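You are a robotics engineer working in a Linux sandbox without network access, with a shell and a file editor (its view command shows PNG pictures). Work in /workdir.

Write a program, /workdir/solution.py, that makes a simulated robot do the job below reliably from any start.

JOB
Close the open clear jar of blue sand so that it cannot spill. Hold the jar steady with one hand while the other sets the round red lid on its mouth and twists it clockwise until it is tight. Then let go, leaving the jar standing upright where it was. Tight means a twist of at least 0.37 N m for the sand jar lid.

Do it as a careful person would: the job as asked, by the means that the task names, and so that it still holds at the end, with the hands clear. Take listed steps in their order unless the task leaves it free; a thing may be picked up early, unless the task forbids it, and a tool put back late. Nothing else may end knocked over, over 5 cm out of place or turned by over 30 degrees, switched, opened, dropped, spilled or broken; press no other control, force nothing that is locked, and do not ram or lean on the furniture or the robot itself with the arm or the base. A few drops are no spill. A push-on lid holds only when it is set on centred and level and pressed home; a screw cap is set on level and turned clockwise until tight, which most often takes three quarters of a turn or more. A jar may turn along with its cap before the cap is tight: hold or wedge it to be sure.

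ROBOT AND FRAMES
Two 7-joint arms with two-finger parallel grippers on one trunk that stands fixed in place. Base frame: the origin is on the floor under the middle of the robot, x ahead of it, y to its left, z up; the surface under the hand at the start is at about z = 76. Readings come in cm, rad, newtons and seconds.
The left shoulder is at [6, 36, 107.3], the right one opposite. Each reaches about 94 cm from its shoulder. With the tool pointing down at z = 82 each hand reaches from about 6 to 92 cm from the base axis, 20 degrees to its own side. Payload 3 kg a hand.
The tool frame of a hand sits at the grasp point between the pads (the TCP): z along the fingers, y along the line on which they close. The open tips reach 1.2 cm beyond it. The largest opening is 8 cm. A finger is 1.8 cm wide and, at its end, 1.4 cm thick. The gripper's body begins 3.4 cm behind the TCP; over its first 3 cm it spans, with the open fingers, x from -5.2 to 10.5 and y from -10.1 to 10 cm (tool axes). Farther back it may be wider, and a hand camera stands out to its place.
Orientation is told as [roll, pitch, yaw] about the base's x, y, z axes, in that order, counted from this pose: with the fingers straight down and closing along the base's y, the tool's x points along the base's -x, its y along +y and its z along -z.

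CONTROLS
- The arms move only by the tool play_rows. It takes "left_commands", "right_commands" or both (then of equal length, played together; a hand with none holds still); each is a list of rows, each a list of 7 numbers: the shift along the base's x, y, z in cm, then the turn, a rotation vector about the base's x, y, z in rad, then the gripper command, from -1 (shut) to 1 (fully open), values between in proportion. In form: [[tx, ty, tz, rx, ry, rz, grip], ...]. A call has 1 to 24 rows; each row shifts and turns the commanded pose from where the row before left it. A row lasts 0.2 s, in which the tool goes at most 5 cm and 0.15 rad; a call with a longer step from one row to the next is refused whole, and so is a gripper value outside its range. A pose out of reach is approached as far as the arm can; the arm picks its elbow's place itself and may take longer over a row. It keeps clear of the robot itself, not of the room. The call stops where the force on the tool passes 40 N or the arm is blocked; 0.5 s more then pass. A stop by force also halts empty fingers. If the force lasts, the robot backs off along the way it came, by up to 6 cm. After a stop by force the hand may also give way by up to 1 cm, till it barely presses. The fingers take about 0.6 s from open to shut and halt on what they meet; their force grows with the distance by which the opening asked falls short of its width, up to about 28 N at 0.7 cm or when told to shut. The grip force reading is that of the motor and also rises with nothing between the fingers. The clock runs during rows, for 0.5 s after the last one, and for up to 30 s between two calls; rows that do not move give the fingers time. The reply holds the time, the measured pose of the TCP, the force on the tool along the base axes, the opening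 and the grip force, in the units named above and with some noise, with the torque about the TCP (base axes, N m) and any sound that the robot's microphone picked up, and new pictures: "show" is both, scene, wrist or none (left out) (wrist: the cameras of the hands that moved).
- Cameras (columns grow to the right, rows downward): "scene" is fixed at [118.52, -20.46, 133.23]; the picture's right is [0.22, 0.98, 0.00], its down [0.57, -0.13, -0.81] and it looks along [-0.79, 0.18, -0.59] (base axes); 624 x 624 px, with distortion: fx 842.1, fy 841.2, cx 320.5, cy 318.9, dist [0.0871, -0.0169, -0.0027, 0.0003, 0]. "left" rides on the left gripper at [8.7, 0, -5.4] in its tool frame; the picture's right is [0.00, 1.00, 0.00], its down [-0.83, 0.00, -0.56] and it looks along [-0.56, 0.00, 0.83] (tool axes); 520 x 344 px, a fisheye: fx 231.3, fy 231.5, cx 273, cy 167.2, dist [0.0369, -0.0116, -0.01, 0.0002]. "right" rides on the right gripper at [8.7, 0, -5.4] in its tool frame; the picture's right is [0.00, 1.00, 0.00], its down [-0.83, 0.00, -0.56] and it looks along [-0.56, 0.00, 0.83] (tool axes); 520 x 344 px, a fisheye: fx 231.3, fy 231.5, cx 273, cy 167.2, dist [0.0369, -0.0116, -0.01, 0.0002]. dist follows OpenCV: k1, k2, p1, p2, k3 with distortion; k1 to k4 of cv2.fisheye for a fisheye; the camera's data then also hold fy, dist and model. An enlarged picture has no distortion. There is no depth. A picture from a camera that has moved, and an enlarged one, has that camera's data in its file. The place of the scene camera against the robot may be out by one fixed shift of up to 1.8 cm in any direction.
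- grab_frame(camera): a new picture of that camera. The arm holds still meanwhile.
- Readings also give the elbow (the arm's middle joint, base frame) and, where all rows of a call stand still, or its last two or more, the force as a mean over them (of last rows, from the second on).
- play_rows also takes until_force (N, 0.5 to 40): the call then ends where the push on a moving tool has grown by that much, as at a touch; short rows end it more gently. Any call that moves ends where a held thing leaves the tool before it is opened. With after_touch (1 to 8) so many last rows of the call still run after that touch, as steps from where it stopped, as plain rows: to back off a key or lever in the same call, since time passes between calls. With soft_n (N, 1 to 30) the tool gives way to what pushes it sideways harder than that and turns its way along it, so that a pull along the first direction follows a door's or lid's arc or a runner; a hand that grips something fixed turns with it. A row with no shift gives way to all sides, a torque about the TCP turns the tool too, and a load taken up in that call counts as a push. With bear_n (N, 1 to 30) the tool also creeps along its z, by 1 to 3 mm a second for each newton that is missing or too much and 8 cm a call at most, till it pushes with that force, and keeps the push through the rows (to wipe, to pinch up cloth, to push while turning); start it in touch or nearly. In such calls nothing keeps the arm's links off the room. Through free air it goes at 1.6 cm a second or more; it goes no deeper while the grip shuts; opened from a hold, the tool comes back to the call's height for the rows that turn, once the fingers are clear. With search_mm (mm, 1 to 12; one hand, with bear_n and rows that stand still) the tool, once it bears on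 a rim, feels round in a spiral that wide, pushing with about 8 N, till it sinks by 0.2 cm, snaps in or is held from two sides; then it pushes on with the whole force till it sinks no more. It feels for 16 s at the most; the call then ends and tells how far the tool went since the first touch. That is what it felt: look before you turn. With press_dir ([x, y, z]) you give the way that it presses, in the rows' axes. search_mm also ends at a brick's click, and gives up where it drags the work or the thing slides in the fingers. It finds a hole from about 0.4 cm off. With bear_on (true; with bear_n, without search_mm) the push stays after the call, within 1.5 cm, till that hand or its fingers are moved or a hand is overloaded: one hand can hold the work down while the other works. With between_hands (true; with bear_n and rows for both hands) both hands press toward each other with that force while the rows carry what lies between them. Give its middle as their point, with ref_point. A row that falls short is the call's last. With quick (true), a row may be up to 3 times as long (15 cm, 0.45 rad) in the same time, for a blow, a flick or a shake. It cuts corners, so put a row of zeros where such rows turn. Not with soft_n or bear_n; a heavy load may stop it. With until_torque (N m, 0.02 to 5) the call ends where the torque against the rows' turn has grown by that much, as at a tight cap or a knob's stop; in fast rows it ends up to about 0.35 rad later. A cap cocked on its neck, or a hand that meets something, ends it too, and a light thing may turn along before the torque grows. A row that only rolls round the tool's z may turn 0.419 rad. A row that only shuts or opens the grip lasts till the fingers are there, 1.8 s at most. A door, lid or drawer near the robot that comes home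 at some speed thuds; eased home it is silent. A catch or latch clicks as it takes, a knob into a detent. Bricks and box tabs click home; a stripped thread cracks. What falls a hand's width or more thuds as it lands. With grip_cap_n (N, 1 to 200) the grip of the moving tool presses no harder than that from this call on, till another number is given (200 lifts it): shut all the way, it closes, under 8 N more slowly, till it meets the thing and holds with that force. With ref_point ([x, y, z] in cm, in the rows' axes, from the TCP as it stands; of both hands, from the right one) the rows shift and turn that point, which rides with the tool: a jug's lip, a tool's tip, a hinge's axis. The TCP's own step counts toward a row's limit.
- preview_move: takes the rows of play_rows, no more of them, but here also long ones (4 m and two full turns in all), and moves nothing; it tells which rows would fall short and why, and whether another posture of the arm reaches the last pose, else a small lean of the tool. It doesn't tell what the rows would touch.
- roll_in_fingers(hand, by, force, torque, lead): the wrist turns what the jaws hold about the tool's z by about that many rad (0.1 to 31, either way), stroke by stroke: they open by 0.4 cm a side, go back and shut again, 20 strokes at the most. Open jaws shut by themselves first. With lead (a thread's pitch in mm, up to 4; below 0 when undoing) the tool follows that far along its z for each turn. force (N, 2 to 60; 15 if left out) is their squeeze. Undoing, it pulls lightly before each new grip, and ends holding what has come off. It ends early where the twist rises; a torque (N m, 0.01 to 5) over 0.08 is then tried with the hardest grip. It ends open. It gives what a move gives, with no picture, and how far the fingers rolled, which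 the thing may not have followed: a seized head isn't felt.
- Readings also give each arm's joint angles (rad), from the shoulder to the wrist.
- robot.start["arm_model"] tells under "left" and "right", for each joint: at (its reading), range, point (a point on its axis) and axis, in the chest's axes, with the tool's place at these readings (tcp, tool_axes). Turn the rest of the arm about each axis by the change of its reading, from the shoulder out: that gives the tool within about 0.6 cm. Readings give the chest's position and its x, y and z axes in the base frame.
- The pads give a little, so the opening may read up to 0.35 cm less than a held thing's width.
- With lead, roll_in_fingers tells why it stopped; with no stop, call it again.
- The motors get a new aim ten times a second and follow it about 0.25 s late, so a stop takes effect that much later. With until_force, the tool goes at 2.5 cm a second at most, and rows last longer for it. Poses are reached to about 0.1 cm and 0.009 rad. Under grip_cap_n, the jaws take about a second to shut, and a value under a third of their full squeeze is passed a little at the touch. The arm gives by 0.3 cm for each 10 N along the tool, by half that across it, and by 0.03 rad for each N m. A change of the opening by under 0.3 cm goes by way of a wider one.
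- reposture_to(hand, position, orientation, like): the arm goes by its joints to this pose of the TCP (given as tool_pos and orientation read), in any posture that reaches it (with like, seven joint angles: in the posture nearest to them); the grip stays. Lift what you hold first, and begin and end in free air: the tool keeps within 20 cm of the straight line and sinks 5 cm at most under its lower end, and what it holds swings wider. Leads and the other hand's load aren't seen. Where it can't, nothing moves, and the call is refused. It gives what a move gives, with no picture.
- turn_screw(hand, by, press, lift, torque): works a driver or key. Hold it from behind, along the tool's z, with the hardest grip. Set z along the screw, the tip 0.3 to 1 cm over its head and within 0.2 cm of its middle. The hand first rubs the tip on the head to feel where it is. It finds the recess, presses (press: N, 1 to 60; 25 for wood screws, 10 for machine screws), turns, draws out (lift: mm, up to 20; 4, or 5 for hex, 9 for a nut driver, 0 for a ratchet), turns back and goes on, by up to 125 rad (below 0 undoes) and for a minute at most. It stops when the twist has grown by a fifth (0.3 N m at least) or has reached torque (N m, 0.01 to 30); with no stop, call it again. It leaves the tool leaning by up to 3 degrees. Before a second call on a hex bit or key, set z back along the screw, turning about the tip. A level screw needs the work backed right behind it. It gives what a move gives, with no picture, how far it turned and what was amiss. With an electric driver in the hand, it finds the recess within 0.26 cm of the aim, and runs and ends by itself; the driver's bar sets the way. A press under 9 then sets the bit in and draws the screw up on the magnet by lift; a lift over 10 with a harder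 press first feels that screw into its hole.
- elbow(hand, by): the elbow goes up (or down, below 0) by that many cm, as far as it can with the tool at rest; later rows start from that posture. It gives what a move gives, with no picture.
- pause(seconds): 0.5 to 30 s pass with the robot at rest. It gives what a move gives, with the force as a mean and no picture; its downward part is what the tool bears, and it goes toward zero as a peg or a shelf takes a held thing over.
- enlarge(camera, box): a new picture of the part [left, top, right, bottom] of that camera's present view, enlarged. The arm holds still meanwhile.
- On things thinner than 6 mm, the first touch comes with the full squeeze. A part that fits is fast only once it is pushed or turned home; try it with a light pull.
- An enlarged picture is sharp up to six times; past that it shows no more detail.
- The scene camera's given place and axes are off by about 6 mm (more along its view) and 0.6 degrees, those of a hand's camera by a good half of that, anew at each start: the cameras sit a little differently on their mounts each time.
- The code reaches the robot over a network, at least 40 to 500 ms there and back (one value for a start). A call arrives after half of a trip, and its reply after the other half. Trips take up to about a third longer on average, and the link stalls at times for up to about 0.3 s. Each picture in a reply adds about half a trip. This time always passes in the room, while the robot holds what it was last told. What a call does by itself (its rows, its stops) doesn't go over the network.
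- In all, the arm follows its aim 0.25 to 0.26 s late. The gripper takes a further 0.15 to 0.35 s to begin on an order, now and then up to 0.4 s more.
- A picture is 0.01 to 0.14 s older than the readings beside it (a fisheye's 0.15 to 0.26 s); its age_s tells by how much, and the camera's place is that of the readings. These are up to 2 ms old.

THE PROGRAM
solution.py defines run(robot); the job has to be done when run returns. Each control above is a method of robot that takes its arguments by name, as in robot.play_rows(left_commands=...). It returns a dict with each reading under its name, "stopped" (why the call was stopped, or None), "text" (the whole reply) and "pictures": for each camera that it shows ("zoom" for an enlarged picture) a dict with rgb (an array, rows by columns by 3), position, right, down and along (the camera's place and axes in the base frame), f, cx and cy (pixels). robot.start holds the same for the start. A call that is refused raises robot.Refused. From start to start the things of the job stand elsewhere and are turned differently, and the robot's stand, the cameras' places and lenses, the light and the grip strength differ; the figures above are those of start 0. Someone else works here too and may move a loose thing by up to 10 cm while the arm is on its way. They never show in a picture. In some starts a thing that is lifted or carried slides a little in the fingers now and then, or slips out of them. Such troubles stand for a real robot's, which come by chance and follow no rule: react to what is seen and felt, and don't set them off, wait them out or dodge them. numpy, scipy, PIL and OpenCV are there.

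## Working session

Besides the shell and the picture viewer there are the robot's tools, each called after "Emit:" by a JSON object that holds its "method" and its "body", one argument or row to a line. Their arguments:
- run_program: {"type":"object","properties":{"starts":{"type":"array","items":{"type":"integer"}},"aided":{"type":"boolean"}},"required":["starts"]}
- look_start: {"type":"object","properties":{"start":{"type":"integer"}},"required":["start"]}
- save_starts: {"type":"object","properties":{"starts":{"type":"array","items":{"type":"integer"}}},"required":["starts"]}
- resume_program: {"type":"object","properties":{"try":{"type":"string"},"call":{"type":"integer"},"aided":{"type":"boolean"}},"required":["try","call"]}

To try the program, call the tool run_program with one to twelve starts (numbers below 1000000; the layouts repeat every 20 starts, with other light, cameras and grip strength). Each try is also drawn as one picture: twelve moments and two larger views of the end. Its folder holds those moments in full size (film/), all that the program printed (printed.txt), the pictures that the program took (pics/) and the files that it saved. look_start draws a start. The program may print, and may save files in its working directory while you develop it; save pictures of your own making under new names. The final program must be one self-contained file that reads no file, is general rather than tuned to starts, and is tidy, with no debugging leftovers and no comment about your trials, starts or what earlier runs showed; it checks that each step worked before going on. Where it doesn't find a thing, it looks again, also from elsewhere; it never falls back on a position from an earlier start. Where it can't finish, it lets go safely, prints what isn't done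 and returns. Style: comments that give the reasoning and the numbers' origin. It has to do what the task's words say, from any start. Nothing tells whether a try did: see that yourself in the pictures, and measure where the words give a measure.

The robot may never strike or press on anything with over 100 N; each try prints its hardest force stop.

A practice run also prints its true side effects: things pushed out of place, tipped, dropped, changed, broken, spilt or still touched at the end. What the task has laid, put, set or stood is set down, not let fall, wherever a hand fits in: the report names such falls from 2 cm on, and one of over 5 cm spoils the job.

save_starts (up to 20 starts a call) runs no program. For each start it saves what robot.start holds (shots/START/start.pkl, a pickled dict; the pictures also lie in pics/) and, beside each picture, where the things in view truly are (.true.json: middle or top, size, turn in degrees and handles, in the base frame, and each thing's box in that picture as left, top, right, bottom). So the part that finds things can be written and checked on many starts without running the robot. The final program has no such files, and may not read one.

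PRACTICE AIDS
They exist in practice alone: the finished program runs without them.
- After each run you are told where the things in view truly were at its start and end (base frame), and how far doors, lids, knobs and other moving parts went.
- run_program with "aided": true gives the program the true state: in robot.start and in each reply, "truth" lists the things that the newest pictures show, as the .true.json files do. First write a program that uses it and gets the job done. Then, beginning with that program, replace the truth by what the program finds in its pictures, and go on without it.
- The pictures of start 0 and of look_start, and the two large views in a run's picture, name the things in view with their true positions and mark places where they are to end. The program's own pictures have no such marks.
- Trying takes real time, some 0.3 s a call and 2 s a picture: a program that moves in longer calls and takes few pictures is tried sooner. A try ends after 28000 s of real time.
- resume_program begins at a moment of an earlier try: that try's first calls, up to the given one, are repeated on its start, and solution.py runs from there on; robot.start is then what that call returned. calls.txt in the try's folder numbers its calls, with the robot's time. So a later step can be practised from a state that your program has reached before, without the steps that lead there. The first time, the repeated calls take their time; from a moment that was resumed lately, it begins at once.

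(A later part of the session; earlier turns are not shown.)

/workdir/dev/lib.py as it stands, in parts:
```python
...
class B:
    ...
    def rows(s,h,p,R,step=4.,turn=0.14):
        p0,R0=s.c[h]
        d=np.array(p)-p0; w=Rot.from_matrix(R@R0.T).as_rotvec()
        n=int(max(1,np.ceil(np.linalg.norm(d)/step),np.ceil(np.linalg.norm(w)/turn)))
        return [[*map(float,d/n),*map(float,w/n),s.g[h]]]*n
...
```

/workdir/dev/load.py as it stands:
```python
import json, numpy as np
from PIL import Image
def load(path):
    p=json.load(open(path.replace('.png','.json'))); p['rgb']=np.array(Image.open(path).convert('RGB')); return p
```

```bash
cd /workdir && cat > dev/v2.py <<'EOF'
import cv2
import numpy as np
from scipy.ndimage import map_coordinates
from scipy.optimize import least_squares
from scipy.spatial.transform import Rotation

UP = np.array([0.0, 0.0, 1.0])
DOWN = np.diag([-1.0, 1.0, -1.0])
STILL = np.zeros(6)
TABLE = 76.0
SHOULDERS = {"left": np.array([6.0, 36.0]), "right": np.array([6.0, -36.0])}
CAMERA_MOUNT = np.array([8.7, 0.0, -5.4])
TIP = 1.2
PAD_OUTLINE = np.array([
    (5.53, -0.05), (5.53, 1.63), (4.35, 1.63), (4.20, 1.39), (4.17, 1.12), (3.95, 0.95),
    (3.73, 0.40), (3.71, -0.05), (3.81, -0.21), (3.70, -0.43), (3.70, -1.02), (4.47, -1.02)])

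LID_R, LID_H, LID_SIDE = 3.73, 1.42, 1.21
JAR_R, JAR_H, NECK_R, WALL = 3.8, 10.8, 3.4, 0.15
SAND_R, SAND_H = 3.2, 1.8
LID_ON_TABLE = TABLE + LID_H / 2
LID_ON_RIM = TABLE + JAR_H + LID_H / 2
LID_DEPTH = 0.7
HOLD_Z = TABLE + 5.6
HOLD_SHORT = 0.55
TOP_REACH = 78.0
TIGHT, ENOUGH = 0.56, 0.45
LEAD = 0.07


class Setback(Exception):
    pass


def unit(vector):
    return vector / np.linalg.norm(vector)


def bearing(vector):
    return np.arctan2(vector[1], vector[0])


def distance(a, b):
    return np.linalg.norm(a[:2] - b[:2])


# ---------------------------------------------------------------- seeing

class View:
    def __init__(self, picture):
        rgb = picture["rgb"].astype(np.float32)
        pixels = rgb[::4, ::4].reshape(-1, 3)
        white = np.median(pixels[pixels.sum(1) >= np.percentile(pixels.sum(1), 60)], axis=0)
        self.rgb = cv2.GaussianBlur(rgb * (200.0 / np.maximum(white, 1)).astype(np.float32), (0, 0), 0.7)
        self.shade = np.log(self.rgb.mean(2) + 10)
        self.origin = np.array(picture["position"], float)
        self.axes = np.array([picture["right"], picture["down"], picture["along"]], float)
        self.matrix = np.array([[picture["f"], 0, picture["cx"]],
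                                [0, picture.get("fy", picture["f"]), picture["cy"]], [0, 0, 1]], float)
        self.dist = np.array(picture.get("dist", np.zeros(4)), float)
        self.fisheye = picture.get("model") == "fisheye"

    def pixels(self, points):
        local = (points.reshape(-1, 3) - self.origin) @ self.axes.T
        local[:, 2] = np.maximum(local[:, 2], 1e-3)
        project = cv2.fisheye.projectPoints if self.fisheye else cv2.projectPoints
        uv = project(local[:, None], np.zeros(3), np.zeros(3), self.matrix, self.dist)[0]
        return uv.reshape(*points.shape[:-1], 2)

    def rays(self, pixels):
        undo = cv2.fisheye.undistortPoints if self.fisheye else cv2.undistortPoints
        flat = undo(np.ascontiguousarray(pixels, float).reshape(-1, 1, 2), self.matrix, self.dist)[:, 0]
        return np.c_[flat, np.ones(len(flat))] @ self.axes

    def contrast(self, points, outward, cap):
        middle = self.pixels(points)
        step = self.pixels(points + 0.01 * outward) - middle
        step *= 1.2 / np.maximum(np.linalg.norm(step, axis=-1, keepdims=True), 1e-9)
        outer, inner = (sample(self.shade, p) for p in (middle + step, middle - step))
        return np.clip(outer - inner, -cap, cap).mean(-1) / cap

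    def red_outlines(self):
        r, g, b = np.moveaxis(self.rgb, 2, 0)
        return [sharpen(r - (g + b) / 2, outline) for outline in outlines((r - np.maximum(g, b)) / (r + 20) > 0.25)]

    def blue_outlines(self):
        r, g, b = np.moveaxis(cv2.GaussianBlur(self.rgb, (0, 0), 1.0), 2, 0)
        return outlines((b - np.maximum(r, g)) / (b + 20) > 0.12)


def sample(image, pixels):
    return map_coordinates(image, np.moveaxis(pixels, -1, 0)[::-1], order=1, mode="nearest")


def outlines(mask):
    mask = cv2.morphologyEx(mask.astype(np.uint8), cv2.MORPH_CLOSE, np.ones((3, 3), np.uint8))
    mask = cv2.morphologyEx(mask, cv2.MORPH_OPEN, np.ones((3, 3), np.uint8))
    found = cv2.findContours(mask, cv2.RETR_EXTERNAL, cv2.CHAIN_APPROX_NONE)[0]
    return [c[:, 0].astype(float) for c in found if cv2.contourArea(c) >= 60]


def sharpen(image, outline):
    dx, dy = (np.roll(outline, -4, 0) - np.roll(outline, 4, 0)).T
    outward = np.c_[-dy, dx] / np.maximum(np.hypot(dx, dy), 1e-9)[:, None]
    steps = np.arange(-6, 3.1, 0.25)
    profile = sample(image, outline[:, None] + steps[:, None] * outward[:, None])
    fall = profile[:, :-4] - profile[:, 4:]
    weight = np.maximum(fall - 0.6 * fall.max(1, keepdims=True), 0) + 1e-9
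    return outline + (weight @ steps[2:-2] / weight.sum(1))[:, None] * outward


def climb(score, start, span, steps):
    best = np.array(start, float)
    for step in steps:
        line = np.arange(-span, span + step / 2, step)
        grid = best + np.stack(np.meshgrid(*[line] * len(best)), -1).reshape(-1, len(best))
        values = score(grid)
        best, span = grid[np.argmax(values)], 1.5 * step
    return best, values.max()


def fit_mount(view, axes):
    points, outward = [], []
    for a, b in zip(PAD_OUTLINE, np.roll(PAD_OUTLINE, -1, 0)):
        length = np.linalg.norm(b - a)
        ny, nz = (b[1] - a[1]) / length, (a[0] - b[0]) / length
        for y, z in np.linspace(a, b, 2 + int(np.ceil(length / 0.3)))[1:-1]:
            points += [(0, y, z), (0, -y, z)]
            outward += [(0, ny, nz), (0, -ny, nz)]
    points, outward = np.array(points), np.array(outward) @ axes.T
    return climb(lambda mounts: view.contrast(view.origin + (points - mounts[:, None]) @ axes.T, outward, 0.5),
                 CAMERA_MOUNT, 1.0, (0.1, 0.025))


def cylinder_miss(origin, rays, centre, axis, radius, height):
    slope = rays @ axis
    slope = np.where(np.abs(slope) < 1e-6, 1e-6, slope)
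    a, b = (origin - centre + rays * ((end - (origin - centre) @ axis) / slope)[:, None] - end * axis
            for end in (height / 2, -height / 2))
    along = np.clip(np.sum(a * (a - b), 1) / np.maximum(np.sum((a - b) ** 2, 1), 1e-9), 0, 1)
    return np.linalg.norm(a + along[:, None] * (b - a), axis=1) - radius


def find_cylinder(view, candidates, levels, radius, height, tolerance):
    best, best_quality = None, 0.45
    for outline in candidates:
        rays = view.rays(outline[::1 + len(outline) // 200])
        if rays[:, 2].max() > -0.05:
            continue
        for z in levels:
            if view.origin[2] < z + 3:
                continue
            hits = view.origin + rays * ((z - view.origin[2]) / rays[:, 2:])
            guess = hits.mean(0)
            if min(distance(guess, shoulder) for shoulder in SHOULDERS.values()) > 100:
                continue
            slack = tolerance + 1.5 * np.linalg.norm(guess - view.origin) / view.matrix[0, 0]
            fit = least_squares(lambda xy: cylinder_miss(view.origin, rays, np.r_[xy, z], UP, radius, height),
                                guess[:2], loss="cauchy", f_scale=slack / 2)
            on = np.abs(fit.fun) < slack
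            sectors = set(bearing((hits[on, :2] - fit.x).T) // (np.pi / 8))
            quality = on.mean() * len(sectors) / 16
            if quality > best_quality:
                best, best_quality = np.r_[fit.x, z], quality
    return best


def find_lid(view):
    return find_cylinder(view, view.red_outlines(), (LID_ON_TABLE, LID_ON_RIM), LID_R, LID_SIDE, 0.2)


def find_sand(view):
    found = find_cylinder(view, view.blue_outlines(), (TABLE + 0.2 + SAND_H / 2,), SAND_R, SAND_H, 0.45)
    return None if found is None else found[:2]


def fit_lid(view, centre, axis):
    aim = view.pixels(centre[None])[0]
    near = [o for o in view.red_outlines() if len(o) > 200 and np.linalg.norm(o.mean(0) - aim) < 80]
    if not near:
        return None
    rays = view.rays(max(near, key=len)[::2])
    u = unit(np.cross(axis, view.axes[0]))
    sideways = np.array([u, np.cross(axis, u)])

    def misfit(p):
        miss = cylinder_miss(view.origin, rays, centre + p[:3], unit(axis + p[3:] @ sideways), LID_R, LID_SIDE)
        return np.r_[miss, 0.5 * p[3:]]

    p = np.zeros(5)
    for scale in (0.5, 0.05):
        fit = least_squares(misfit, p, loss="cauchy", f_scale=scale)
        p = fit.x
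    if np.mean(np.abs(fit.fun) < 0.15) < 0.7:
        return None
    return centre + p[:3], unit(axis + p[3:] @ sideways)


def fit_jar(view, guess, span):
    def score(centres):
        sight = centres - view.origin[:2]
        reach = np.linalg.norm(sight, axis=1, keepdims=True)
        ahead = np.c_[sight / reach, np.zeros(len(centres))]
        across = np.cross(UP, ahead)
        foot = np.c_[centres, np.full(len(centres), TABLE)]
        points, outward = [], []
        for radius in (JAR_R, JAR_R - WALL):
            sine = np.minimum(radius / reach, 0.99)
            for sign in (1, -1):
                normal = -sine * ahead + sign * np.sqrt(1 - sine ** 2) * across
                for height in np.linspace(2.5, 8.5, 16):
                    points.append(foot + radius * normal + height * UP)
                    outward.append(normal)
        for angle in np.linspace(-1.7, 1.7, 32):
            normal = np.cos(angle) * ahead + np.sin(angle) * across
            points.append(foot + NECK_R * normal + JAR_H * UP)
            outward.append(normal)
        return view.contrast(np.stack(points, 1), np.stack(outward, 1), 0.2)

    return climb(score, guess, span, (0.08, 0.02))


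# ---------------------------------------------------------------- moving

def pointing_down(yaw):
    return Rotation.from_rotvec(yaw * UP).as_matrix() @ DOWN


def pointing_level(heading):
    ahead = unit(np.array([np.cos(heading), np.sin(heading), -0.02]))
    across = unit(np.cross(ahead, UP))
    return np.column_stack([np.cross(across, ahead), across, ahead])


def tilting(a, b):
    """The least turn that takes the direction a to b."""
    return Rotation.align_vectors([b], [a])[0].as_matrix()


def hand_gap(yaw, offset):
    x, y = (pointing_down(yaw).T @ np.r_[offset, 0])[:2]
    return min(np.hypot(max(x0 - x, x - x1, 0), max(abs(y) - half, 0))
               for x0, x1, half in ((-3.2, 3.2, 10.3), (-5.4, 11.2, 1.7))) - JAR_R


class Hand:
    def __init__(self, job, name):
        self.job, self.name = job, name
        self.side = 1 if name == "left" else -1
        self.shoulder = SHOULDERS[name]
        self.grip = 1.0
        self.mount, self.mount_score = CAMERA_MOUNT, 0.6
        self.bias = np.zeros(3)
        self.resync()

    def read(self, key):
        return np.array(self.job.reply[f"{self.name}_{key}"])

    @property
    def axes(self):
        return Rotation.from_euler("xyz", self.read("orientation")).as_matrix() @ DOWN

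    @property
    def place(self):
        return self.read("tool_pos") + self.bias

    @property
    def holding(self):
        return self.grip < 0 and 7.0 < self.read("gripper_width") < 7.8

    def resync(self):
        self.aim, self.aim_axes = self.read("tool_pos"), self.axes

    def play(self, rows, **options):
        for first in range(0, len(rows), 24):
            part = [[*map(float, row), self.grip] for row in rows[first:first + 24]]
            self.job.reply = self.job.robot.play_rows(**{f"{self.name}_commands": part}, **options)
            if self.job.reply["stopped"]:
                self.resync()
                return False
            for row in part:
                self.aim = self.aim + row[:3]
                self.aim_axes = Rotation.from_rotvec(row[3:6]).as_matrix() @ self.aim_axes
        return True

    def rows_to(self, place, axes=None, step=3.0, turn=0.14):
        shift = place - self.bias - self.aim
        spin = np.zeros(3) if axes is None else Rotation.from_matrix(axes @ self.aim_axes.T).as_rotvec()
        count = int(max(1, np.ceil(np.linalg.norm(shift) / step), np.ceil(np.linalg.norm(spin) / turn)))
        return [np.r_[shift, spin] / count] * count

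    def go(self, place, axes=None, step=3.0, turn=0.14, **options):
        if not self.play(self.rows_to(place, axes, step, turn), **options):
            raise Setback(f"the {self.name} hand was stopped ({self.job.reply['stopped']})")
        if np.linalg.norm(self.place - place) > 1.0:
            self.resync()
            raise Setback(f"the {self.name} hand fell short of its goal")

    def feel(self, place, step=0.2, force=4):
        """Move gently toward a place; True if the hand touched something on the way."""
        return not self.play(self.rows_to(place, step=step), until_force=force)

    def set_grip(self, grip):
        self.grip = grip
        self.play([STILL])

    def view_of(self, picture):
        view = View(picture)
        self.bias = view.origin - self.axes @ CAMERA_MOUNT - self.read("tool_pos")
        if self.read("gripper_width") > 7.9 and self.mount_score < 0.95:
            mount, score = fit_mount(view, self.axes)
            if score > self.mount_score:
                self.mount, self.mount_score = mount, score
        view.origin = self.place + self.axes @ self.mount
        return view

    def look(self):
        self.job.reply = self.job.robot.grab_frame(camera=self.name)
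        return self.view_of(self.job.reply["pictures"][self.name])

    def wait_aside(self):
        if self.place[2] < TABLE + 19:
            self.go(np.r_[self.place[:2], TABLE + 20], step=2)
        self.go(np.array([52, 24 * self.side, TABLE + 22]), pointing_down(0))


# ---------------------------------------------------------------- the job

class Job:
    def __init__(self, robot):
        self.robot, self.reply = robot, robot.start
        self.capper, self.holder = Hand(self, "left"), Hand(self, "right")
        self.lid = self.jar = self.home = None

    def scene(self):
        self.reply = self.robot.grab_frame(camera="scene")
        return View(self.reply["pictures"]["scene"])

    def views(self):
        hands = (self.capper, self.holder)
        yield from (hand.look() for hand in hands)
        yield self.scene()
        for x, y, yaw in ((70, 15, 0.0), (55, 18, 1.0), (40, 20, 0.0)):
            for hand in hands:
                hand.go(np.array([x, y * hand.side, TABLE + 28]), pointing_down(-yaw * hand.side))
                view = hand.look()
                hand.wait_aside()
                yield view

    def survey(self):
        lid = jar = None
        for view in self.views():
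            lid = find_lid(view) if lid is None else lid
            jar = find_sand(view) if jar is None else jar
            if lid is not None and jar is not None:
                self.lid, self.jar = lid, jar
                return
        raise Setback(f"the {'lid' if lid is None else 'jar'} is nowhere to be seen")

    def yaw_for_lid(self):
        hand = self.capper
        yaws = bearing(self.lid[:2] - hand.shoulder) + hand.side * np.linspace(-3.3, 1.8, 60)
        gaps = np.array([hand_gap(yaw, self.jar - self.lid[:2]) for yaw in yaws])
        if self.lid[2] > TABLE + 5:
            gaps[:] = 3
        best = np.argmax(np.minimum(gaps, 3) - 0.1 * np.abs(yaws))
        return yaws[best], gaps[best]

    def hover_over_lid(self):
        hand = self.capper
        yaw, _ = self.yaw_for_lid()
        for z in (TABLE + 20, self.lid[2] + 8, self.lid[2] + 3.2):
            hand.go(np.r_[self.lid[:2], z], pointing_down(yaw), step=3 if z > TABLE + 19 else 1.5)
            view = hand.look()
            lid, jar = find_lid(view), find_sand(view)
            if lid is None:
                raise Setback("the lid is no longer under the hand")
            moved = distance(lid, self.lid) > 2.5 or jar is not None and distance(jar, self.jar) > 2.5
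            self.lid, self.jar = lid, self.jar if jar is None else jar
            if moved:
                hand.go(np.r_[hand.place[:2], TABLE + 20], step=2)
                return None
        return fit_lid(view, self.lid, UP)

    def pick_lid(self):
        hand = self.capper
        for _ in range(4):
            if (pose := self.hover_over_lid()) is not None:
                break
        else:
            raise Setback("the lid could not be made out from close by")
        self.lid, axis = pose
        hand.go(np.r_[self.lid[:2], hand.place[2]])
        if hand.feel(np.r_[self.lid[:2], self.lid[2] - 0.2], step=0.3):
            if hand.place[2] > self.lid[2] + 1.5:
                raise Setback("a finger landed on the lid")
            hand.go(np.r_[self.lid[:2], hand.place[2] + 0.2])
        hand.set_grip(-1.0)
        self.held_lid()
        hand.go(hand.place + 2 * UP, step=0.5)
        hand.go(np.r_[hand.place[:2], TABLE + 20], step=2)

    def held_lid(self):
        hand = self.capper
        pose = fit_lid(hand.look(), hand.place + LID_DEPTH * hand.axes[:, 2], -hand.axes[:, 2])
        if pose is None or not hand.holding:
            raise Setback("the lid is not in the fingers")
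        return pose

    def heading(self, spot):
        return bearing(spot - self.holder.shoulder) - self.holder.side * 0.55

    def approach_jar(self):
        hand = self.holder
        axes = pointing_level(self.heading(self.jar))
        for back, z, step in ((13, TABLE + 20, 3), (12, TABLE + 13, 2), (11, HOLD_Z, 1.5), (6.5, HOLD_Z, 1.5)):
            hand.go(np.r_[self.jar - back * axes[:2, 2], z], axes, step=step)
            view = hand.look()
            sand = find_sand(view)
            if sand is None:
                raise Setback("the jar is no longer before the hand")
            jar, _ = fit_jar(view, sand, 1.0)
            moved, self.jar = distance(jar, self.jar) > 2.5, jar
            if moved:
                hand.go(np.r_[hand.place[:2], TABLE + 20], step=2)
                return False
        hand.go(np.r_[self.jar - 6.5 * axes[:2, 2], HOLD_Z])
        hand.go(np.r_[self.jar - HOLD_SHORT * axes[:2, 2], HOLD_Z], step=0.5, until_force=6)
        return True

    def hold_jar(self):
        if not any(self.approach_jar() for _ in range(4)):
            raise Setback("the jar does not stay put")
        if self.home is None:
            self.home = self.jar.copy()
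        self.grip_jar()

    def grip_jar(self):
        hand = self.holder
        hand.set_grip(-1.0)
        self.jar, score = fit_jar(hand.look(), (hand.place + HOLD_SHORT * hand.axes[:, 2])[:2], 0.8)
        if not hand.holding:
            raise Setback("the jar is not in the fingers")

    def carry_jar(self, spot):
        hand = self.holder
        axes = pointing_level(self.heading(spot))
        tcp = spot + (axes @ hand.axes.T @ np.r_[hand.place[:2] - self.jar, 0])[:2]
        hand.go(np.r_[hand.place[:2], HOLD_Z + 0.6], step=0.2)
        hand.go(np.r_[tcp, HOLD_Z + 0.6], axes, step=1.0, turn=0.03)
        hand.feel(np.r_[tcp, HOLD_Z - 0.2], step=0.15, force=3)
        hand.set_grip(1.0)
        hand.go(np.r_[tcp, HOLD_Z])
        self.jar = spot

    def bring_jar_in_reach(self):
        if distance(self.jar, self.capper.shoulder) <= TOP_REACH:
            return
        line = np.linspace(self.jar, (62, 0), 60)
        self.carry_jar(next(spot for spot in line if distance(spot, self.capper.shoulder) < TOP_REACH - 1))
        self.grip_jar()

    def stroke(self):
        heading = bearing(self.holder.axes[:, 2])
        return min(heading + 0.6, bearing(self.jar - self.capper.shoulder) + 1.9), heading - 0.6

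    def seat_lid(self):
        hand = self.capper
        axes = pointing_down(self.stroke()[0] - 0.2)
        hand.go(np.r_[self.jar, TABLE + 20], axes)
        hand.go(np.r_[self.jar, LID_ON_RIM + LID_DEPTH + 2], step=1.5)
        centre, axis = self.held_lid()
        level = tilting(axis, UP) if axis[2] < np.cos(0.05) else np.eye(3)
        offset = level @ (hand.place - centre)
        hand.go(np.r_[self.jar, LID_ON_RIM + 1] + offset, level @ hand.aim_axes, step=0.5)
        if not hand.feel(np.r_[self.jar, LID_ON_RIM - 1.3] + offset):
            raise Setback("the lid did not meet the jar")
        hand.play([STILL] * 3, bear_n=8, search_mm=6)
        hand.resync()
        centre, axis = self.held_lid()
        if centre[2] > LID_ON_RIM - 0.4:
            raise Setback("the lid did not go over the neck")
        self.lid = centre

    def twist(self):
        hand = self.capper
        first, last = self.stroke()
        yaw = bearing(-hand.axes[:, 0])
        pivot = self.lid + LID_DEPTH * UP
        torque = turned = 0.0
        while torque < TIGHT:
            if turned > 10:
                raise Setback("the lid turns without getting tight")
            if yaw - last < 0.03:
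                hand.set_grip(1.0)
                yaw = first
                hand.go(pivot, pointing_down(yaw))
                hand.set_grip(-1.0)
            angle = min(yaw - last, 0.2 if torque < 0.17 else 0.07 if torque < 0.42 else 0.03)
            arm = hand.aim + hand.bias - pivot
            shift = Rotation.from_rotvec(-angle * UP).apply(arm) - arm - LEAD * angle * UP
            count = int(np.ceil(angle / 0.07))
            if not hand.play([np.r_[shift, -angle * UP] / count] * count + [STILL] * 2):
                raise Setback(f"the twist was stopped ({self.reply['stopped']})")
            yaw, turned, pivot = yaw - angle, turned + angle, pivot - LEAD * angle * UP
            torque = (hand.read("moment")[2] - self.holder.read("moment")[2]) / 2
        hand.set_grip(1.0)
        pose = fit_lid(hand.look(), pivot - LID_DEPTH * UP, UP)
        return torque

    def release_jar(self):
        hand = self.holder
        if hand.grip < 0:
            hand.set_grip(1.0)
        if hand.place[2] < TABLE + 19:
            hand.go(np.r_[(hand.place - 11 * hand.axes[:, 2])[:2], HOLD_Z], step=1)

    def clear_hands(self):
        capper = self.capper
        if capper.holding and distance(capper.place, self.jar) > 3:
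            capper.go(np.r_[self.lid[:2], TABLE + 20])
            capper.go(np.r_[self.lid[:2], TABLE + 4], step=1.5)
            capper.feel(np.r_[self.lid[:2], TABLE + 0.7])
        capper.set_grip(1.0)
        capper.wait_aside()
        self.release_jar()
        self.holder.wait_aside()

    def close_jar(self):
        self.survey()
        self.pick_lid()
        self.capper.wait_aside()
        self.held_lid()
        self.hold_jar()
        self.bring_jar_in_reach()
        self.held_lid()
        self.seat_lid()
        torque = self.twist()
        self.capper.wait_aside()
        if distance(self.jar, self.home) > 1:
            self.carry_jar(self.home)
        self.release_jar()
        self.holder.wait_aside()
        print(f"done: the lid is tight at {torque:.2f} N m")


def run(robot):
    job = Job(robot)
    for _ in range(3):
        try:
            job.close_jar()
            return
        except Setback as setback:
            print("setback:", setback)
            job.clear_hands()
    print("not done")
EOF
cat > dev/log2.py <<'EOF'


# ======== dev-only logger ========
np.set_printoptions(precision=2, suppress=True, linewidth=220)
_S = {"job": None, "T": {}}
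def _truth():
    t = _S["job"].reply.get("truth") if _S["job"] else None
    if t is None: return {}
    t = t["things"] if isinstance(t, dict) else t
    return {x["name"]: x for x in t}
def _LJ():
    T = _truth()
    return [np.array(T[n]["centre"]) if n in T else np.full(3, np.nan) for n in ("sand jar lid", "jar of blue sand")]
def _fmt():
    T = _truth()
    return " ".join(f"{k}{T[n]['centre']}y{T[n]['yaw']:.0f}t{T[n]['tilt']}" for k, n in (("L", "sand jar lid"), ("J", "jar of blue sand")) if n in T)
def _t(): return f"t={_S['job'].reply['clock']:.0f}"
def _wrap(owner, name, after=None, before=None):
    get = (lambda: globals()[name]) if owner is None else (lambda: getattr(owner, name))
    try: f = get()
    except (KeyError, AttributeError): return
    def g(*a, **k):
        if before: before(*a)
        r = f(*a, **k)
        if after: after(r, *a)
        return r
    globals().__setitem__(name, g) if owner is None else setattr(owner, name, g)
def _play(r, h, rows):
    p = h.job.reply; o = h.job.holder if h is h.job.capper else h.job.capper
    ex = [l[:160] for l in p["text"].split("\n") if not l.startswith(("left", "right", "chest", "clock", "stopped"))]
    mf = p.get(h.name + "_mean force")
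    print(f"  . t={p['clock']:.1f} {h.name[0]} p={h.read('tool_pos')} F={h.read('contact_force') if mf is None else np.array(mf)} M={h.read('moment')} oM={o.read('moment')[2]} w={h.read('gripper_width')} g={h.read('grasp_force')} q={h.read('joint angles')}", (p["stopped"] or "")[:140], ex or "")
_wrap(Hand, "play", _play)
_wrap(Job, "__init__", before=lambda j, r: (_S.__setitem__("job", j), setattr(j, "reply", r.start)))
def _lid(r, v):
    print("LID", _t(), None if r is None else (r, r - _LJ()[0]), _fmt())
def _sand(r, v):
    print("SAND", _t(), None if r is None else (r, r - _LJ()[1][:2]))
def _jar(r, v, *a):
    print("JAR", _t(), r[0], r[0] - _LJ()[1][:2], round(float(r[1]), 2), _fmt())
def _fit(r, v, *a):
    h = _S["job"].capper
    if r is None: print("FIT", _t(), None, _fmt()); return
    print("FIT", _t(), r[0], "err", r[0] - _LJ()[0], "inhand", h.axes.T @ (r[0] - h.place), "tilt", np.degrees(h.axes.T @ r[1])[:2], "w", h.read("gripper_width"), _fmt())
_wrap(None, "find_lid", _lid); _wrap(None, "find_sand", _sand); _wrap(None, "fit_jar", _jar); _wrap(None, "fit_lid", _fit)
for _n in [n for n in vars(Job) if not n.startswith("_") and n not in ("scene", "views", "heading", "stroke", "held_lid", "yaw_for_lid") and callable(getattr(Job, n))]:
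    _wrap(Job, _n, before=lambda j, *a, _n=_n: print("==", _n, _t(), *[x for x in a if isinstance(x, np.ndarray)]))
EOF
cat > dev/t6.py <<'EOF'
import sys; sys.path.insert(0,'dev')
from v2 import *
from load import load
np.set_printoptions(precision=2,suppress=True,linewidth=200)
M=np.array([[0,1,0],[-0.83,0,-0.56],[-0.56,0,0.83]]); M=M/np.linalg.norm(M,axis=1,keepdims=True)
T={'002':[70,5,76.71],'005':[70,5,76.71],'011':[70,5.1,76.71],'013':[70,5.1,78.3],'016':[70.1,5.2,95.3],'019':[58.4,22,96.2],'022':0,'024':0}
for k,c in T.items():
    side='left' if c else 'right'
    mount=np.array([8.85,-0.1,-5.23] if c else [8.55,-0.33,-5.18])
    p=load(f'runs/011_start0/pics/{k}_{side}.png'); v=View(p)
    R=(np.linalg.inv(M)@v.axes).T
    v.origin=v.origin+R@(mount-CAMERA_MOUNT)
    s=find_sand(v)
    print(k,'lid',find_lid(v),'sand',s, None if s is None else fit_jar(v,s,1.0))
    if c:
        f=fit_lid(v,np.array(c)+[.3,-.2,.3],UP); print('     ',f and (R.T@(f[0]-c),np.degrees(R.T@f[1])[:2]))
import pickle,json,glob,time
for s in range(20):
    st=pickle.load(open(f'shots/{s}/start.pkl','rb'))
    T=json.load(open(glob.glob(f'shots/{s}/pics/*scene.true.json')[0])); T=T['things'] if isinstance(T,dict) else T
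    T={t['name']:t for t in T}; L=np.array(T['sand jar lid']['centre']); J=np.array(T['jar of blue sand']['centre'][:2])
    t=time.time(); out=[]
    for c in ('left','right','scene'):
        v=View(st['pictures'][c]); l=find_lid(v); j=find_sand(v)
        out+= [None if l is None else l-L, None if j is None else j-J]
    print(s,*out,round(time.time()-t,1))
EOF
python3 dev/t6.py
```

```text
002 lid [69.81  5.14 76.71] sand [76.76 -5.38] (array([76.54, -5.12]), np.float32(0.7037338))
      (array([0.02, 0.07, 0.42]), array([-2.13,  0.  ]))
005 lid [69.96  5.07 76.71] sand None None
      (array([0.02, 0.05, 0.05]), array([-0.13,  0.04]))
011 lid [70.1   5.08 76.71] sand None None
      (array([-0.03,  0.02, -0.06]), array([-0.28,  0.25]))
013 lid None sand [77.78 -5.54] (array([76.68, -5.02]), np.float32(0.15504345))
      (array([-0.02,  0.03, -0.06]), array([-0.31,  0.32]))
016 lid None sand [76.85 -5.45] (array([76.69, -5.19]), np.float32(0.3449123))
      (array([-0.03,  0.06,  0.03]), array([ 0.09, -0.07]))
019 lid None sand [76.62 -5.5 ] (array([76.14, -5.02]), np.float32(0.7484043))
      (array([-0.  ,  0.08, -0.03]), array([0.35, 0.15]))
022 lid None sand [76.85 -5.13] (array([76.83, -5.15]), np.float32(0.9187403))
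024 lid None sand [76.86 -5.16] (array([76.76, -5.42]), np.float32(0.6036816))
0 [-0.18  0.07  0.01] [-0.18 -0.01] [-0.11  0.6   0.01] [-0.14  0.35] None [ 3.09 -1.26] 0.1
1 [-0.53 -0.15  0.01] [-0.13 -0.16] [-0.21 -0.67  0.01] [-0.51 -0.46] None [ 1.38 -0.86] 0.2
2 [ 0.29 -0.71  0.01] [ 0.37 -1.11] [-0.27 -0.54  0.01] [-0.21 -0.42] [-0.92 -0.04  0.01] [-0.95 -0.16] 0.1
3 [-0.49 -0.2   0.01] [-0.55 -0.19] [-0.08  0.    0.01] [0.03 0.12] [-0.97 -1.31  0.01] [-1.09 -1.  ] 0.1
4 [-0.07 -0.12  0.01] [-0.54 -0.16] [ 0.12 -0.07  0.01] [ 0.01 -0.07] None [-0.8   0.37] 0.2
5 [-0.31 -0.5   0.01] [-0.45 -0.86] None [-0.56  0.57] [-1.72  0.66  0.01] [-1.85  0.86] 0.2
6 [-0.2   0.25  0.01] [-0.29  0.29] [-0.86 -0.23  0.01] [-0.71 -0.23] [ 1.77 -1.71  0.01] [ 1.38 -1.18] 0.2
7 [-0.08 -0.24  0.01] [-0.39 -0.23] [-0.1  -0.21  0.01] [ 0.17 -0.28] None [1.19 0.25] 0.3
8 [ 0.45 -0.39  0.01] [ 0.58 -0.4 ] [-0.26  0.01  0.01] [-0.09  0.03] [ 0.66 -2.37  0.01] [ 0.51 -1.98] 0.2
9 [ 0.23 -0.31  0.01] [ 0.57 -0.65] [-0.6   0.95  0.01] [-0.2   0.28] None [ 0.75 -1.21] 0.2
10 [0.13 0.25 0.01] [0.3  0.13] None None None [0.15 0.81] 0.2
11 [0.13 0.1  0.01] [ 0.17 -0.07] None [ 0.17 -0.22] None [ 1.6  -2.15] 0.2
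12 [0.19 0.45 0.01] [0.42 0.36] [-0.34  0.5   0.01] [-0.22  0.5 ] None [-0.05 -1.23] 0.1
13 [ 0.18 -0.17  0.01] [ 0.15 -0.18] [0.46 0.51 0.01] [0.43 0.17] [-0.98  1.03  0.01] [-0.82  0.93] 0.2
14 [ 0.68 -0.2   0.01] [ 0.9  -0.31] [-0.81 -0.52  0.01] [-0.7  -0.22] [1.04 0.03 0.01] [0.77 0.17] 0.4
15 [ 0.17 -0.54  0.01] [ 0.22 -0.79] None [-0.05 -0.28] [-0.14 -0.93  0.01] [-0.07 -0.69] 0.2
16 [ 0.46 -0.18  0.01] [ 0.48 -0.53] None [0.18 0.13] [-0.04 -0.26  0.01] [-0.33 -0.43] 0.1
17 [ 0.89 -0.39  0.01] [ 0.59 -0.29] [ 0.35 -0.06  0.01] [ 0.55 -0.32] [ 1.16 -0.71  0.01] [ 0.66 -0.28] 0.2
18 [ 0.35 -0.92  0.01] None [ 0.43 -0.03  0.01] [ 0.78 -0.18] [-1.49 -0.59  0.01] [-1.65 -0.99] 0.1
19 [-0.13 -0.19  0.01] [-0.19  0.04] [-0.16 -0.8   0.01] [-0.27 -0.98] [ 1.77 -0.38  0.01] [ 1.51 -0.21] 0.2
```

```bash
cd /workdir && cat dev/v2.py dev/log2.py > solution.py && cat > dev/masks.py <<'EOF'
import sys; sys.path.insert(0,'dev')
import importlib, cv2, numpy as np
from load import load
m=importlib.import_module(sys.argv[1])
out=[]
for f in sys.argv[2:]:
    p=load(f); v=m.View(p); im=cv2.resize(p['rgb'][...,::-1].copy(),None,fx=1.2,fy=1.2)
    for os_,col in((v.red_outlines(),(0,255,255)),(v.blue_outlines(),(0,255,0))):
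        for o in os_: cv2.polylines(im,[(o*1.2).astype(np.int32)],True,col,1)
    if 'scene' in f: im=im[250:663,60:684].copy()
    cv2.putText(im,'/'.join(f.split('/')[-3::2]),(2,12),0,.45,(255,0,255)); out.append(cv2.resize(im,(624,413)))
while len(out)%3: out.append(out[0]*0)
cv2.imwrite('dev/v.png',np.vstack([np.hstack(out[i:i+3]) for i in range(0,len(out),3)]))
EOF
python3 dev/masks.py v2 shots/{0,1,4}/pics/*scene.png shots/{5,10}/pics/*right.png shots/18/pics/*left.png
```

```text
(no output)
```

View /workdir/dev/v.png

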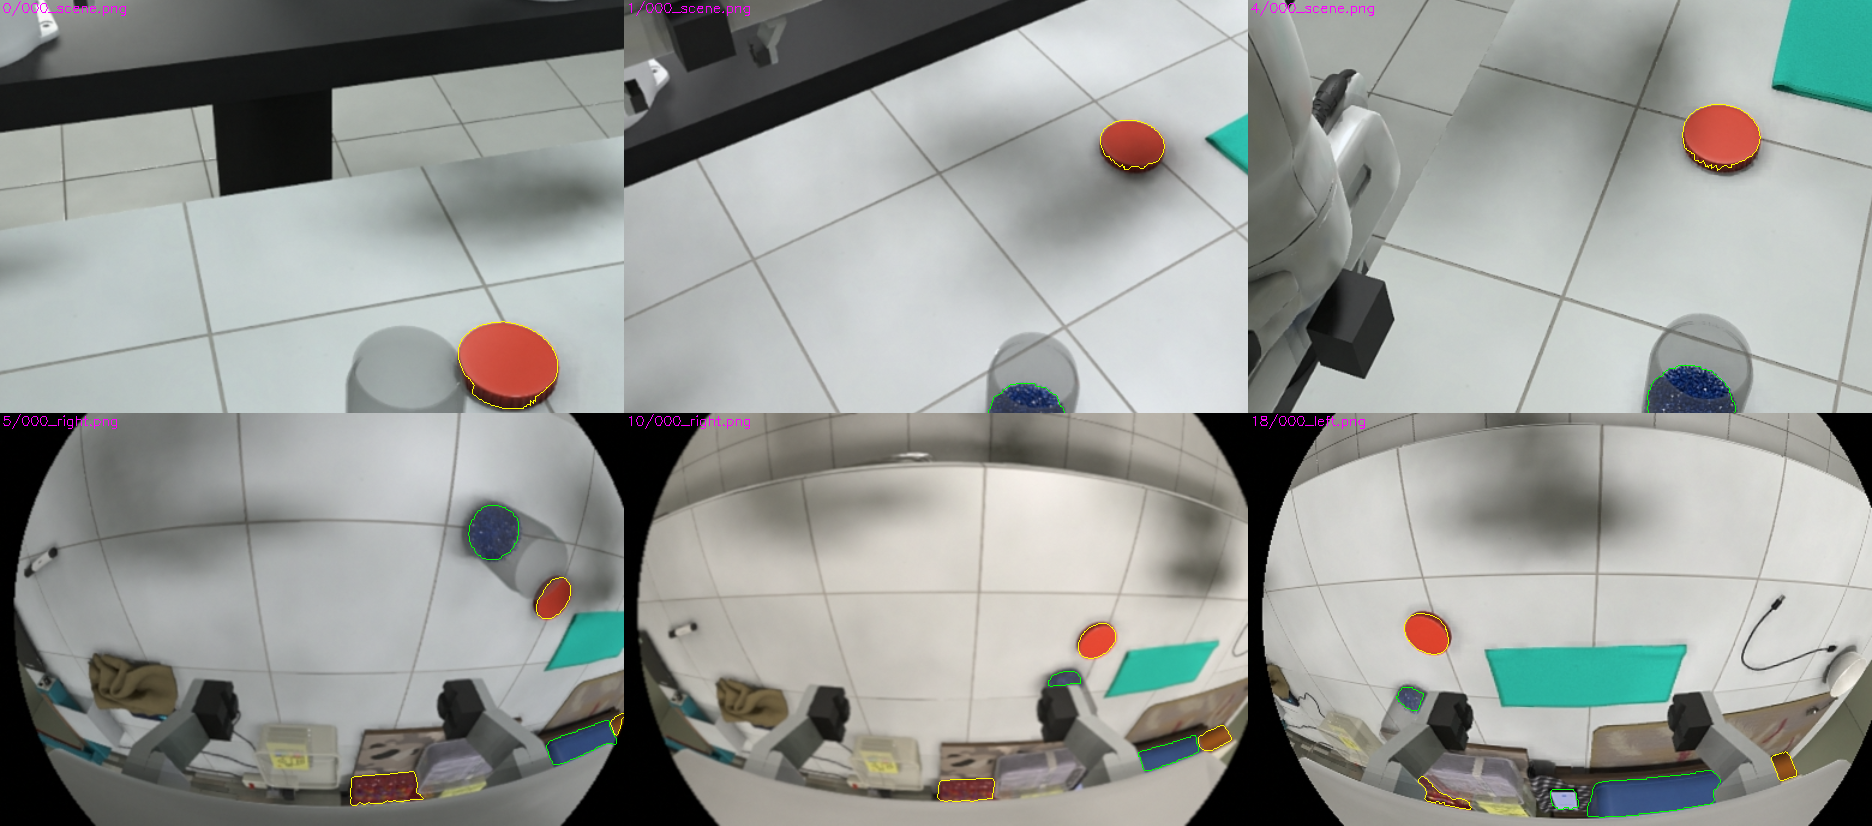

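```bash
cd /workdir && python3 - <<'EOF'
s=open('dev/v2.py').read()
s=s.replace('''        return [sharpen(r - (g + b) / 2, outline) for outline in outlines((r - np.maximum(g, b)) / (r + 20) > 0.25)]
''','''        return outlines((r - np.maximum(g, b)) / (r + 20) > 0.25)
''')
s=s.replace('''    rays = view.rays(max(near, key=len)[::2])
''','''    rays = view.rays(sharpen(view.rgb @ (1, -0.5, -0.5), max(near, key=len))[::2])
''')
open('dev/v2.py','w').write(s)
EOF
python3 dev/t6.py; cat dev/v2.py dev/log2.py > solution.py
```

```text
002 lid [69.81  5.14 76.71] sand [76.76 -5.38] (array([76.54, -5.12]), np.float32(0.7037338))
      (array([0.02, 0.07, 0.42]), array([-2.13,  0.  ]))
005 lid [69.95  5.07 76.71] sand None None
      (array([0.02, 0.05, 0.05]), array([-0.13,  0.04]))
011 lid [70.05  5.09 76.71] sand None None
      (array([-0.03,  0.02, -0.06]), array([-0.28,  0.25]))
013 lid None sand [77.78 -5.54] (array([76.68, -5.02]), np.float32(0.15504345))
      (array([-0.02,  0.03, -0.06]), array([-0.31,  0.32]))
016 lid None sand [76.85 -5.45] (array([76.69, -5.19]), np.float32(0.3449123))
      (array([-0.03,  0.06,  0.03]), array([ 0.09, -0.07]))
019 lid None sand [76.62 -5.5 ] (array([76.14, -5.02]), np.float32(0.7484043))
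      (array([-0.  ,  0.08, -0.03]), array([0.35, 0.15]))
022 lid None sand [76.85 -5.13] (array([76.83, -5.15]), np.float32(0.9187403))
024 lid None sand [76.86 -5.16] (array([76.76, -5.42]), np.float32(0.6036816))
0 [-0.08  0.01  0.01] [-0.18 -0.01] [-0.07  0.67  0.01] [-0.14  0.35] None [ 3.09 -1.26] 0.2
1 [-0.51 -0.18  0.01] [-0.13 -0.16] [-0.18 -0.48  0.01] [-0.51 -0.46] [ 2.04 -1.62  0.01] [ 1.38 -0.86] 0.2
2 [ 0.11 -0.62  0.01] [ 0.37 -1.11] [-0.17 -0.34  0.01] [-0.21 -0.42] [-0.94 -0.08  0.01] [-0.95 -0.16] 0.2
3 [-0.49 -0.14  0.01] [-0.55 -0.19] [-0.06  0.17  0.01] [0.03 0.12] [-0.99 -1.25  0.01] [-1.09 -1.  ] 0.3
4 [-0.27 -0.03  0.01] [-0.54 -0.16] [0.22 0.13 0.01] [ 0.01 -0.07] [-0.47 -0.46  0.01] [-0.8   0.37] 0.1
5 [-0.35 -0.45  0.01] [-0.45 -0.86] [-0.34  0.89  0.01] [-0.56  0.57] [-1.8   0.75  0.01] [-1.85  0.86] 0.1
6 [-0.11  0.2   0.01] [-0.29  0.29] [-0.71 -0.03  0.01] [-0.71 -0.23] [ 1.56 -1.53  0.01] [ 1.38 -1.18] 0.2
7 [-0.52 -0.13  0.01] [-0.39 -0.23] [0.11 0.03 0.01] [ 0.17 -0.28] [ 1.47 -0.31  0.01] [1.19 0.25] 0.1
8 [ 0.38 -0.27  0.01] [ 0.58 -0.4 ] [-0.24  0.06  0.01] [-0.09  0.03] [ 0.61 -2.28  0.01] [ 0.51 -1.98] 0.1
9 [ 0.08 -0.24  0.01] [ 0.57 -0.65] [-0.55  0.97  0.01] [-0.2   0.28] [ 0.89 -1.83  0.01] [ 0.75 -1.21] 0.1
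10 [0.15 0.2  0.01] [0.3  0.13] [ 0.02 -1.13  0.01] None [0.79 0.79 0.01] [0.15 0.81] 0.2
11 [0.03 0.15 0.01] [ 0.17 -0.07] [-0.04  0.08  0.01] [ 0.17 -0.22] [ 1.59 -2.7   0.01] [ 1.6  -2.15] 0.1
12 [0.34 0.26 0.01] [0.42 0.36] [-0.34  0.52  0.01] [-0.22  0.5 ] [ 0.34 -1.43  0.01] [-0.05 -1.23] 0.1
13 [ 0.   -0.1   0.01] [ 0.15 -0.18] [0.5  0.56 0.01] [0.43 0.17] [-0.99  1.06  0.01] [-0.82  0.93] 0.1
14 [ 0.64 -0.12  0.01] [ 0.9  -0.31] [-0.72 -0.33  0.01] [-0.7  -0.22] [0.98 0.06 0.01] [0.77 0.17] 0.1
15 [ 0.2  -0.53  0.01] [ 0.22 -0.79] [-0.2  -0.42  0.01] [-0.05 -0.28] [-0.19 -0.83  0.01] [-0.07 -0.69] 0.1
16 [ 0.4  -0.15  0.01] [ 0.48 -0.53] [-0.19  0.29  0.01] [0.18 0.13] [-0.11 -0.3   0.01] [-0.33 -0.43] 0.1
17 [ 0.59 -0.17  0.01] [ 0.59 -0.29] [0.4  0.01 0.01] [ 0.55 -0.32] [ 1.   -0.53  0.01] [ 0.66 -0.28] 0.1
18 [ 0.03 -0.63  0.01] None [0.5  0.1  0.01] [ 0.78 -0.18] [-1.52 -0.64  0.01] [-1.65 -0.99] 0.2
19 [-0.2   0.04  0.01] [-0.19  0.04] [-0.09 -0.69  0.01] [-0.27 -0.98] [ 1.64 -0.28  0.01] [ 1.51 -0.21] 0.2
```

Emit:
{"method": "run_program", "body": {
  "starts": [0],
  "aided": true
}}

```text
start 0: the program crashed; ended at 0 s after 1 calls; force stops 0; side effects: none; picture: runs/012_start0/film.png
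truly, at the start (base frame, cm): sand jar lid middle [70.0, 5.0, 76.7], turned -90.0 degrees; jar of blue sand middle [77.0, -5.4, 81.4], turned -138.0 degrees; green mat middle [79.8, 28.6, 76.1], its own corners [[87.3, 13.5, 76.1], [86.4, 43.5, 76.1], [85.8, 43.8, 76.3], [86.8, 13.8, 76.3]], 52% lying open; top stock drawer middle [69.0, -32.0, 61.4], slid to 0.0 (shut 0.0, open 47.5)
truly, at the end (base frame, cm): sand jar lid middle [70.0, 5.0, 76.7], turned -90.0 degrees; jar of blue sand middle [77.0, -5.4, 81.4], turned -138.0 degrees; green mat middle [79.8, 28.6, 76.1], its own corners [[87.3, 13.5, 76.1], [86.4, 43.5, 76.1], [85.8, 43.8, 76.3], [86.8, 13.8, 76.3]], 52% lying open; top stock drawer middle [69.0, -32.0, 61.4], slid to 0.0 (shut 0.0, open 47.5)
truly, parts that move: top stock drawer slides from 0 (shut) to 475 (open) mm: 0 at the start, 0 to 0 on the way, 0 at the end
== close_jar t=0
== survey t=0
Traceback (most recent call last):
  File "solution.py", line 551, in run
    job.close_jar()
    ~~~~~~~~~~~~~^^
  File "solution.py", line 580, in g
    r = f(*a, **k)
  File "solution.py", line 530, in close_jar
    self.survey()
    ~~~~~~~~~~~^^
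  File "solution.py", line 580, in g
    r = f(*a, **k)
  File "solution.py", line 352, in survey
    for view in self.views():
                ~~~~~~~~~~^^
  File "solution.py", line 341, in views
    yield from (hand.look() for hand in hands)
  File "solution.py", line 341, in <genexpr>
    yield from (hand.look() for hand in hands)
                ~~~~~~~~~^^
  File "solution.py", line 319, in look
    return self.view_of(self.job.reply["pictures"][self.name])
           ~~~~~~~~~~~~^^^^^^^^^^^^^^^^^^^^^^^^^^^^^^^^^^^^^^^
  File "solution.py", line 309, in view_of
    self.bias = view.origin - self.axes @ CAMERA_MOUNT - self.read("tool_pos")
                              ^^^^^^^^^
  File "solution.py", line 261, in axes
    return Rotation.from_euler("xyz", self.read("orientation")).as_matrix() @ DOWN
                                      ~~~~~~~~~^^^^^^^^^^^^^^^
  File "solution.py", line 257, in read
    return np.array(self.job.reply[f"{self.name}_{key}"])
                    ~~~~~~~~~~~~~~^^^^^^^^^^^^^^^^^^^^^^
KeyError: 'left_orientation'
```

```bash
cd /workdir && python3 - <<'EOF'
s=open('dev/v2.py').read()
s=s.replace('''        self.job.reply = self.job.robot.grab_frame(camera=self.name)
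''','''        self.play([STILL], show="wrist")
''')
s=s.replace('''        self.reply = self.robot.grab_frame(camera="scene")
        return View(self.reply["pictures"]["scene"])
''','''        return View(self.robot.grab_frame(camera="scene")["pictures"]["scene"])
''')
open('dev/v2.py','w').write(s)
s=open('dev/log2.py').read()
# keep the long log out of the reply: write it to a file
s=s.replace('_S = {"job": None, "T": {}}','''_S = {"job": None, "T": {}}
import builtins
_log = open("log.txt", "w", buffering=1)
def print(*a):
    builtins.print(*a, file=_log)
    if str(a[0]).startswith(("setback", "done", "not done")): builtins.print(*a)''')
open('dev/log2.py','w').write(s)
EOF
cat dev/v2.py dev/log2.py > solution.py
```

```text
(no output)
```

Emit:
{"method": "run_program", "body": {
  "starts": [0],
  "aided": true
}}

```text
start 0: the program ran to its end; ended at 110 s after 62 calls; force stops 0; side effects: none; picture: runs/013_start0/film.png
truly, at the start (base frame, cm): sand jar lid middle [70.0, 5.0, 76.7], turned -90.0 degrees; jar of blue sand middle [77.0, -5.4, 81.4], turned -138.0 degrees; green mat middle [79.8, 28.6, 76.1], its own corners [[87.3, 13.5, 76.1], [86.4, 43.5, 76.1], [85.8, 43.8, 76.3], [86.8, 13.8, 76.3]], 52% lying open; top stock drawer middle [69.0, -32.0, 61.4], slid to 0.0 (shut 0.0, open 47.5)
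truly, at the end (base frame, cm): sand jar lid middle [71.8, -3.4, 86.7], turned -4.0 degrees; jar of blue sand middle [71.8, -3.4, 81.4], turned -135.0 degrees; green mat middle [79.8, 28.6, 76.1], its own corners [[87.3, 13.5, 76.1], [86.4, 43.5, 76.1], [85.8, 43.8, 76.3], [86.8, 13.8, 76.3]], 52% lying open; top stock drawer middle [69.0, -32.0, 61.4], slid to 0.0 (shut 0.0, open 47.5)
truly, parts that move: top stock drawer slides from 0 (shut) to 475 (open) mm: 0 at the start, 0 to 0 on the way, 0 at the end; second stock drawer slides from 0 (shut) to 475 (open) mm: 0 at the start, 0 to 0 on the way, 0 at the end
setback: the lid did not go over the neck
setback: the lid is no longer under the hand
setback: the lid is no longer under the hand
not done
```

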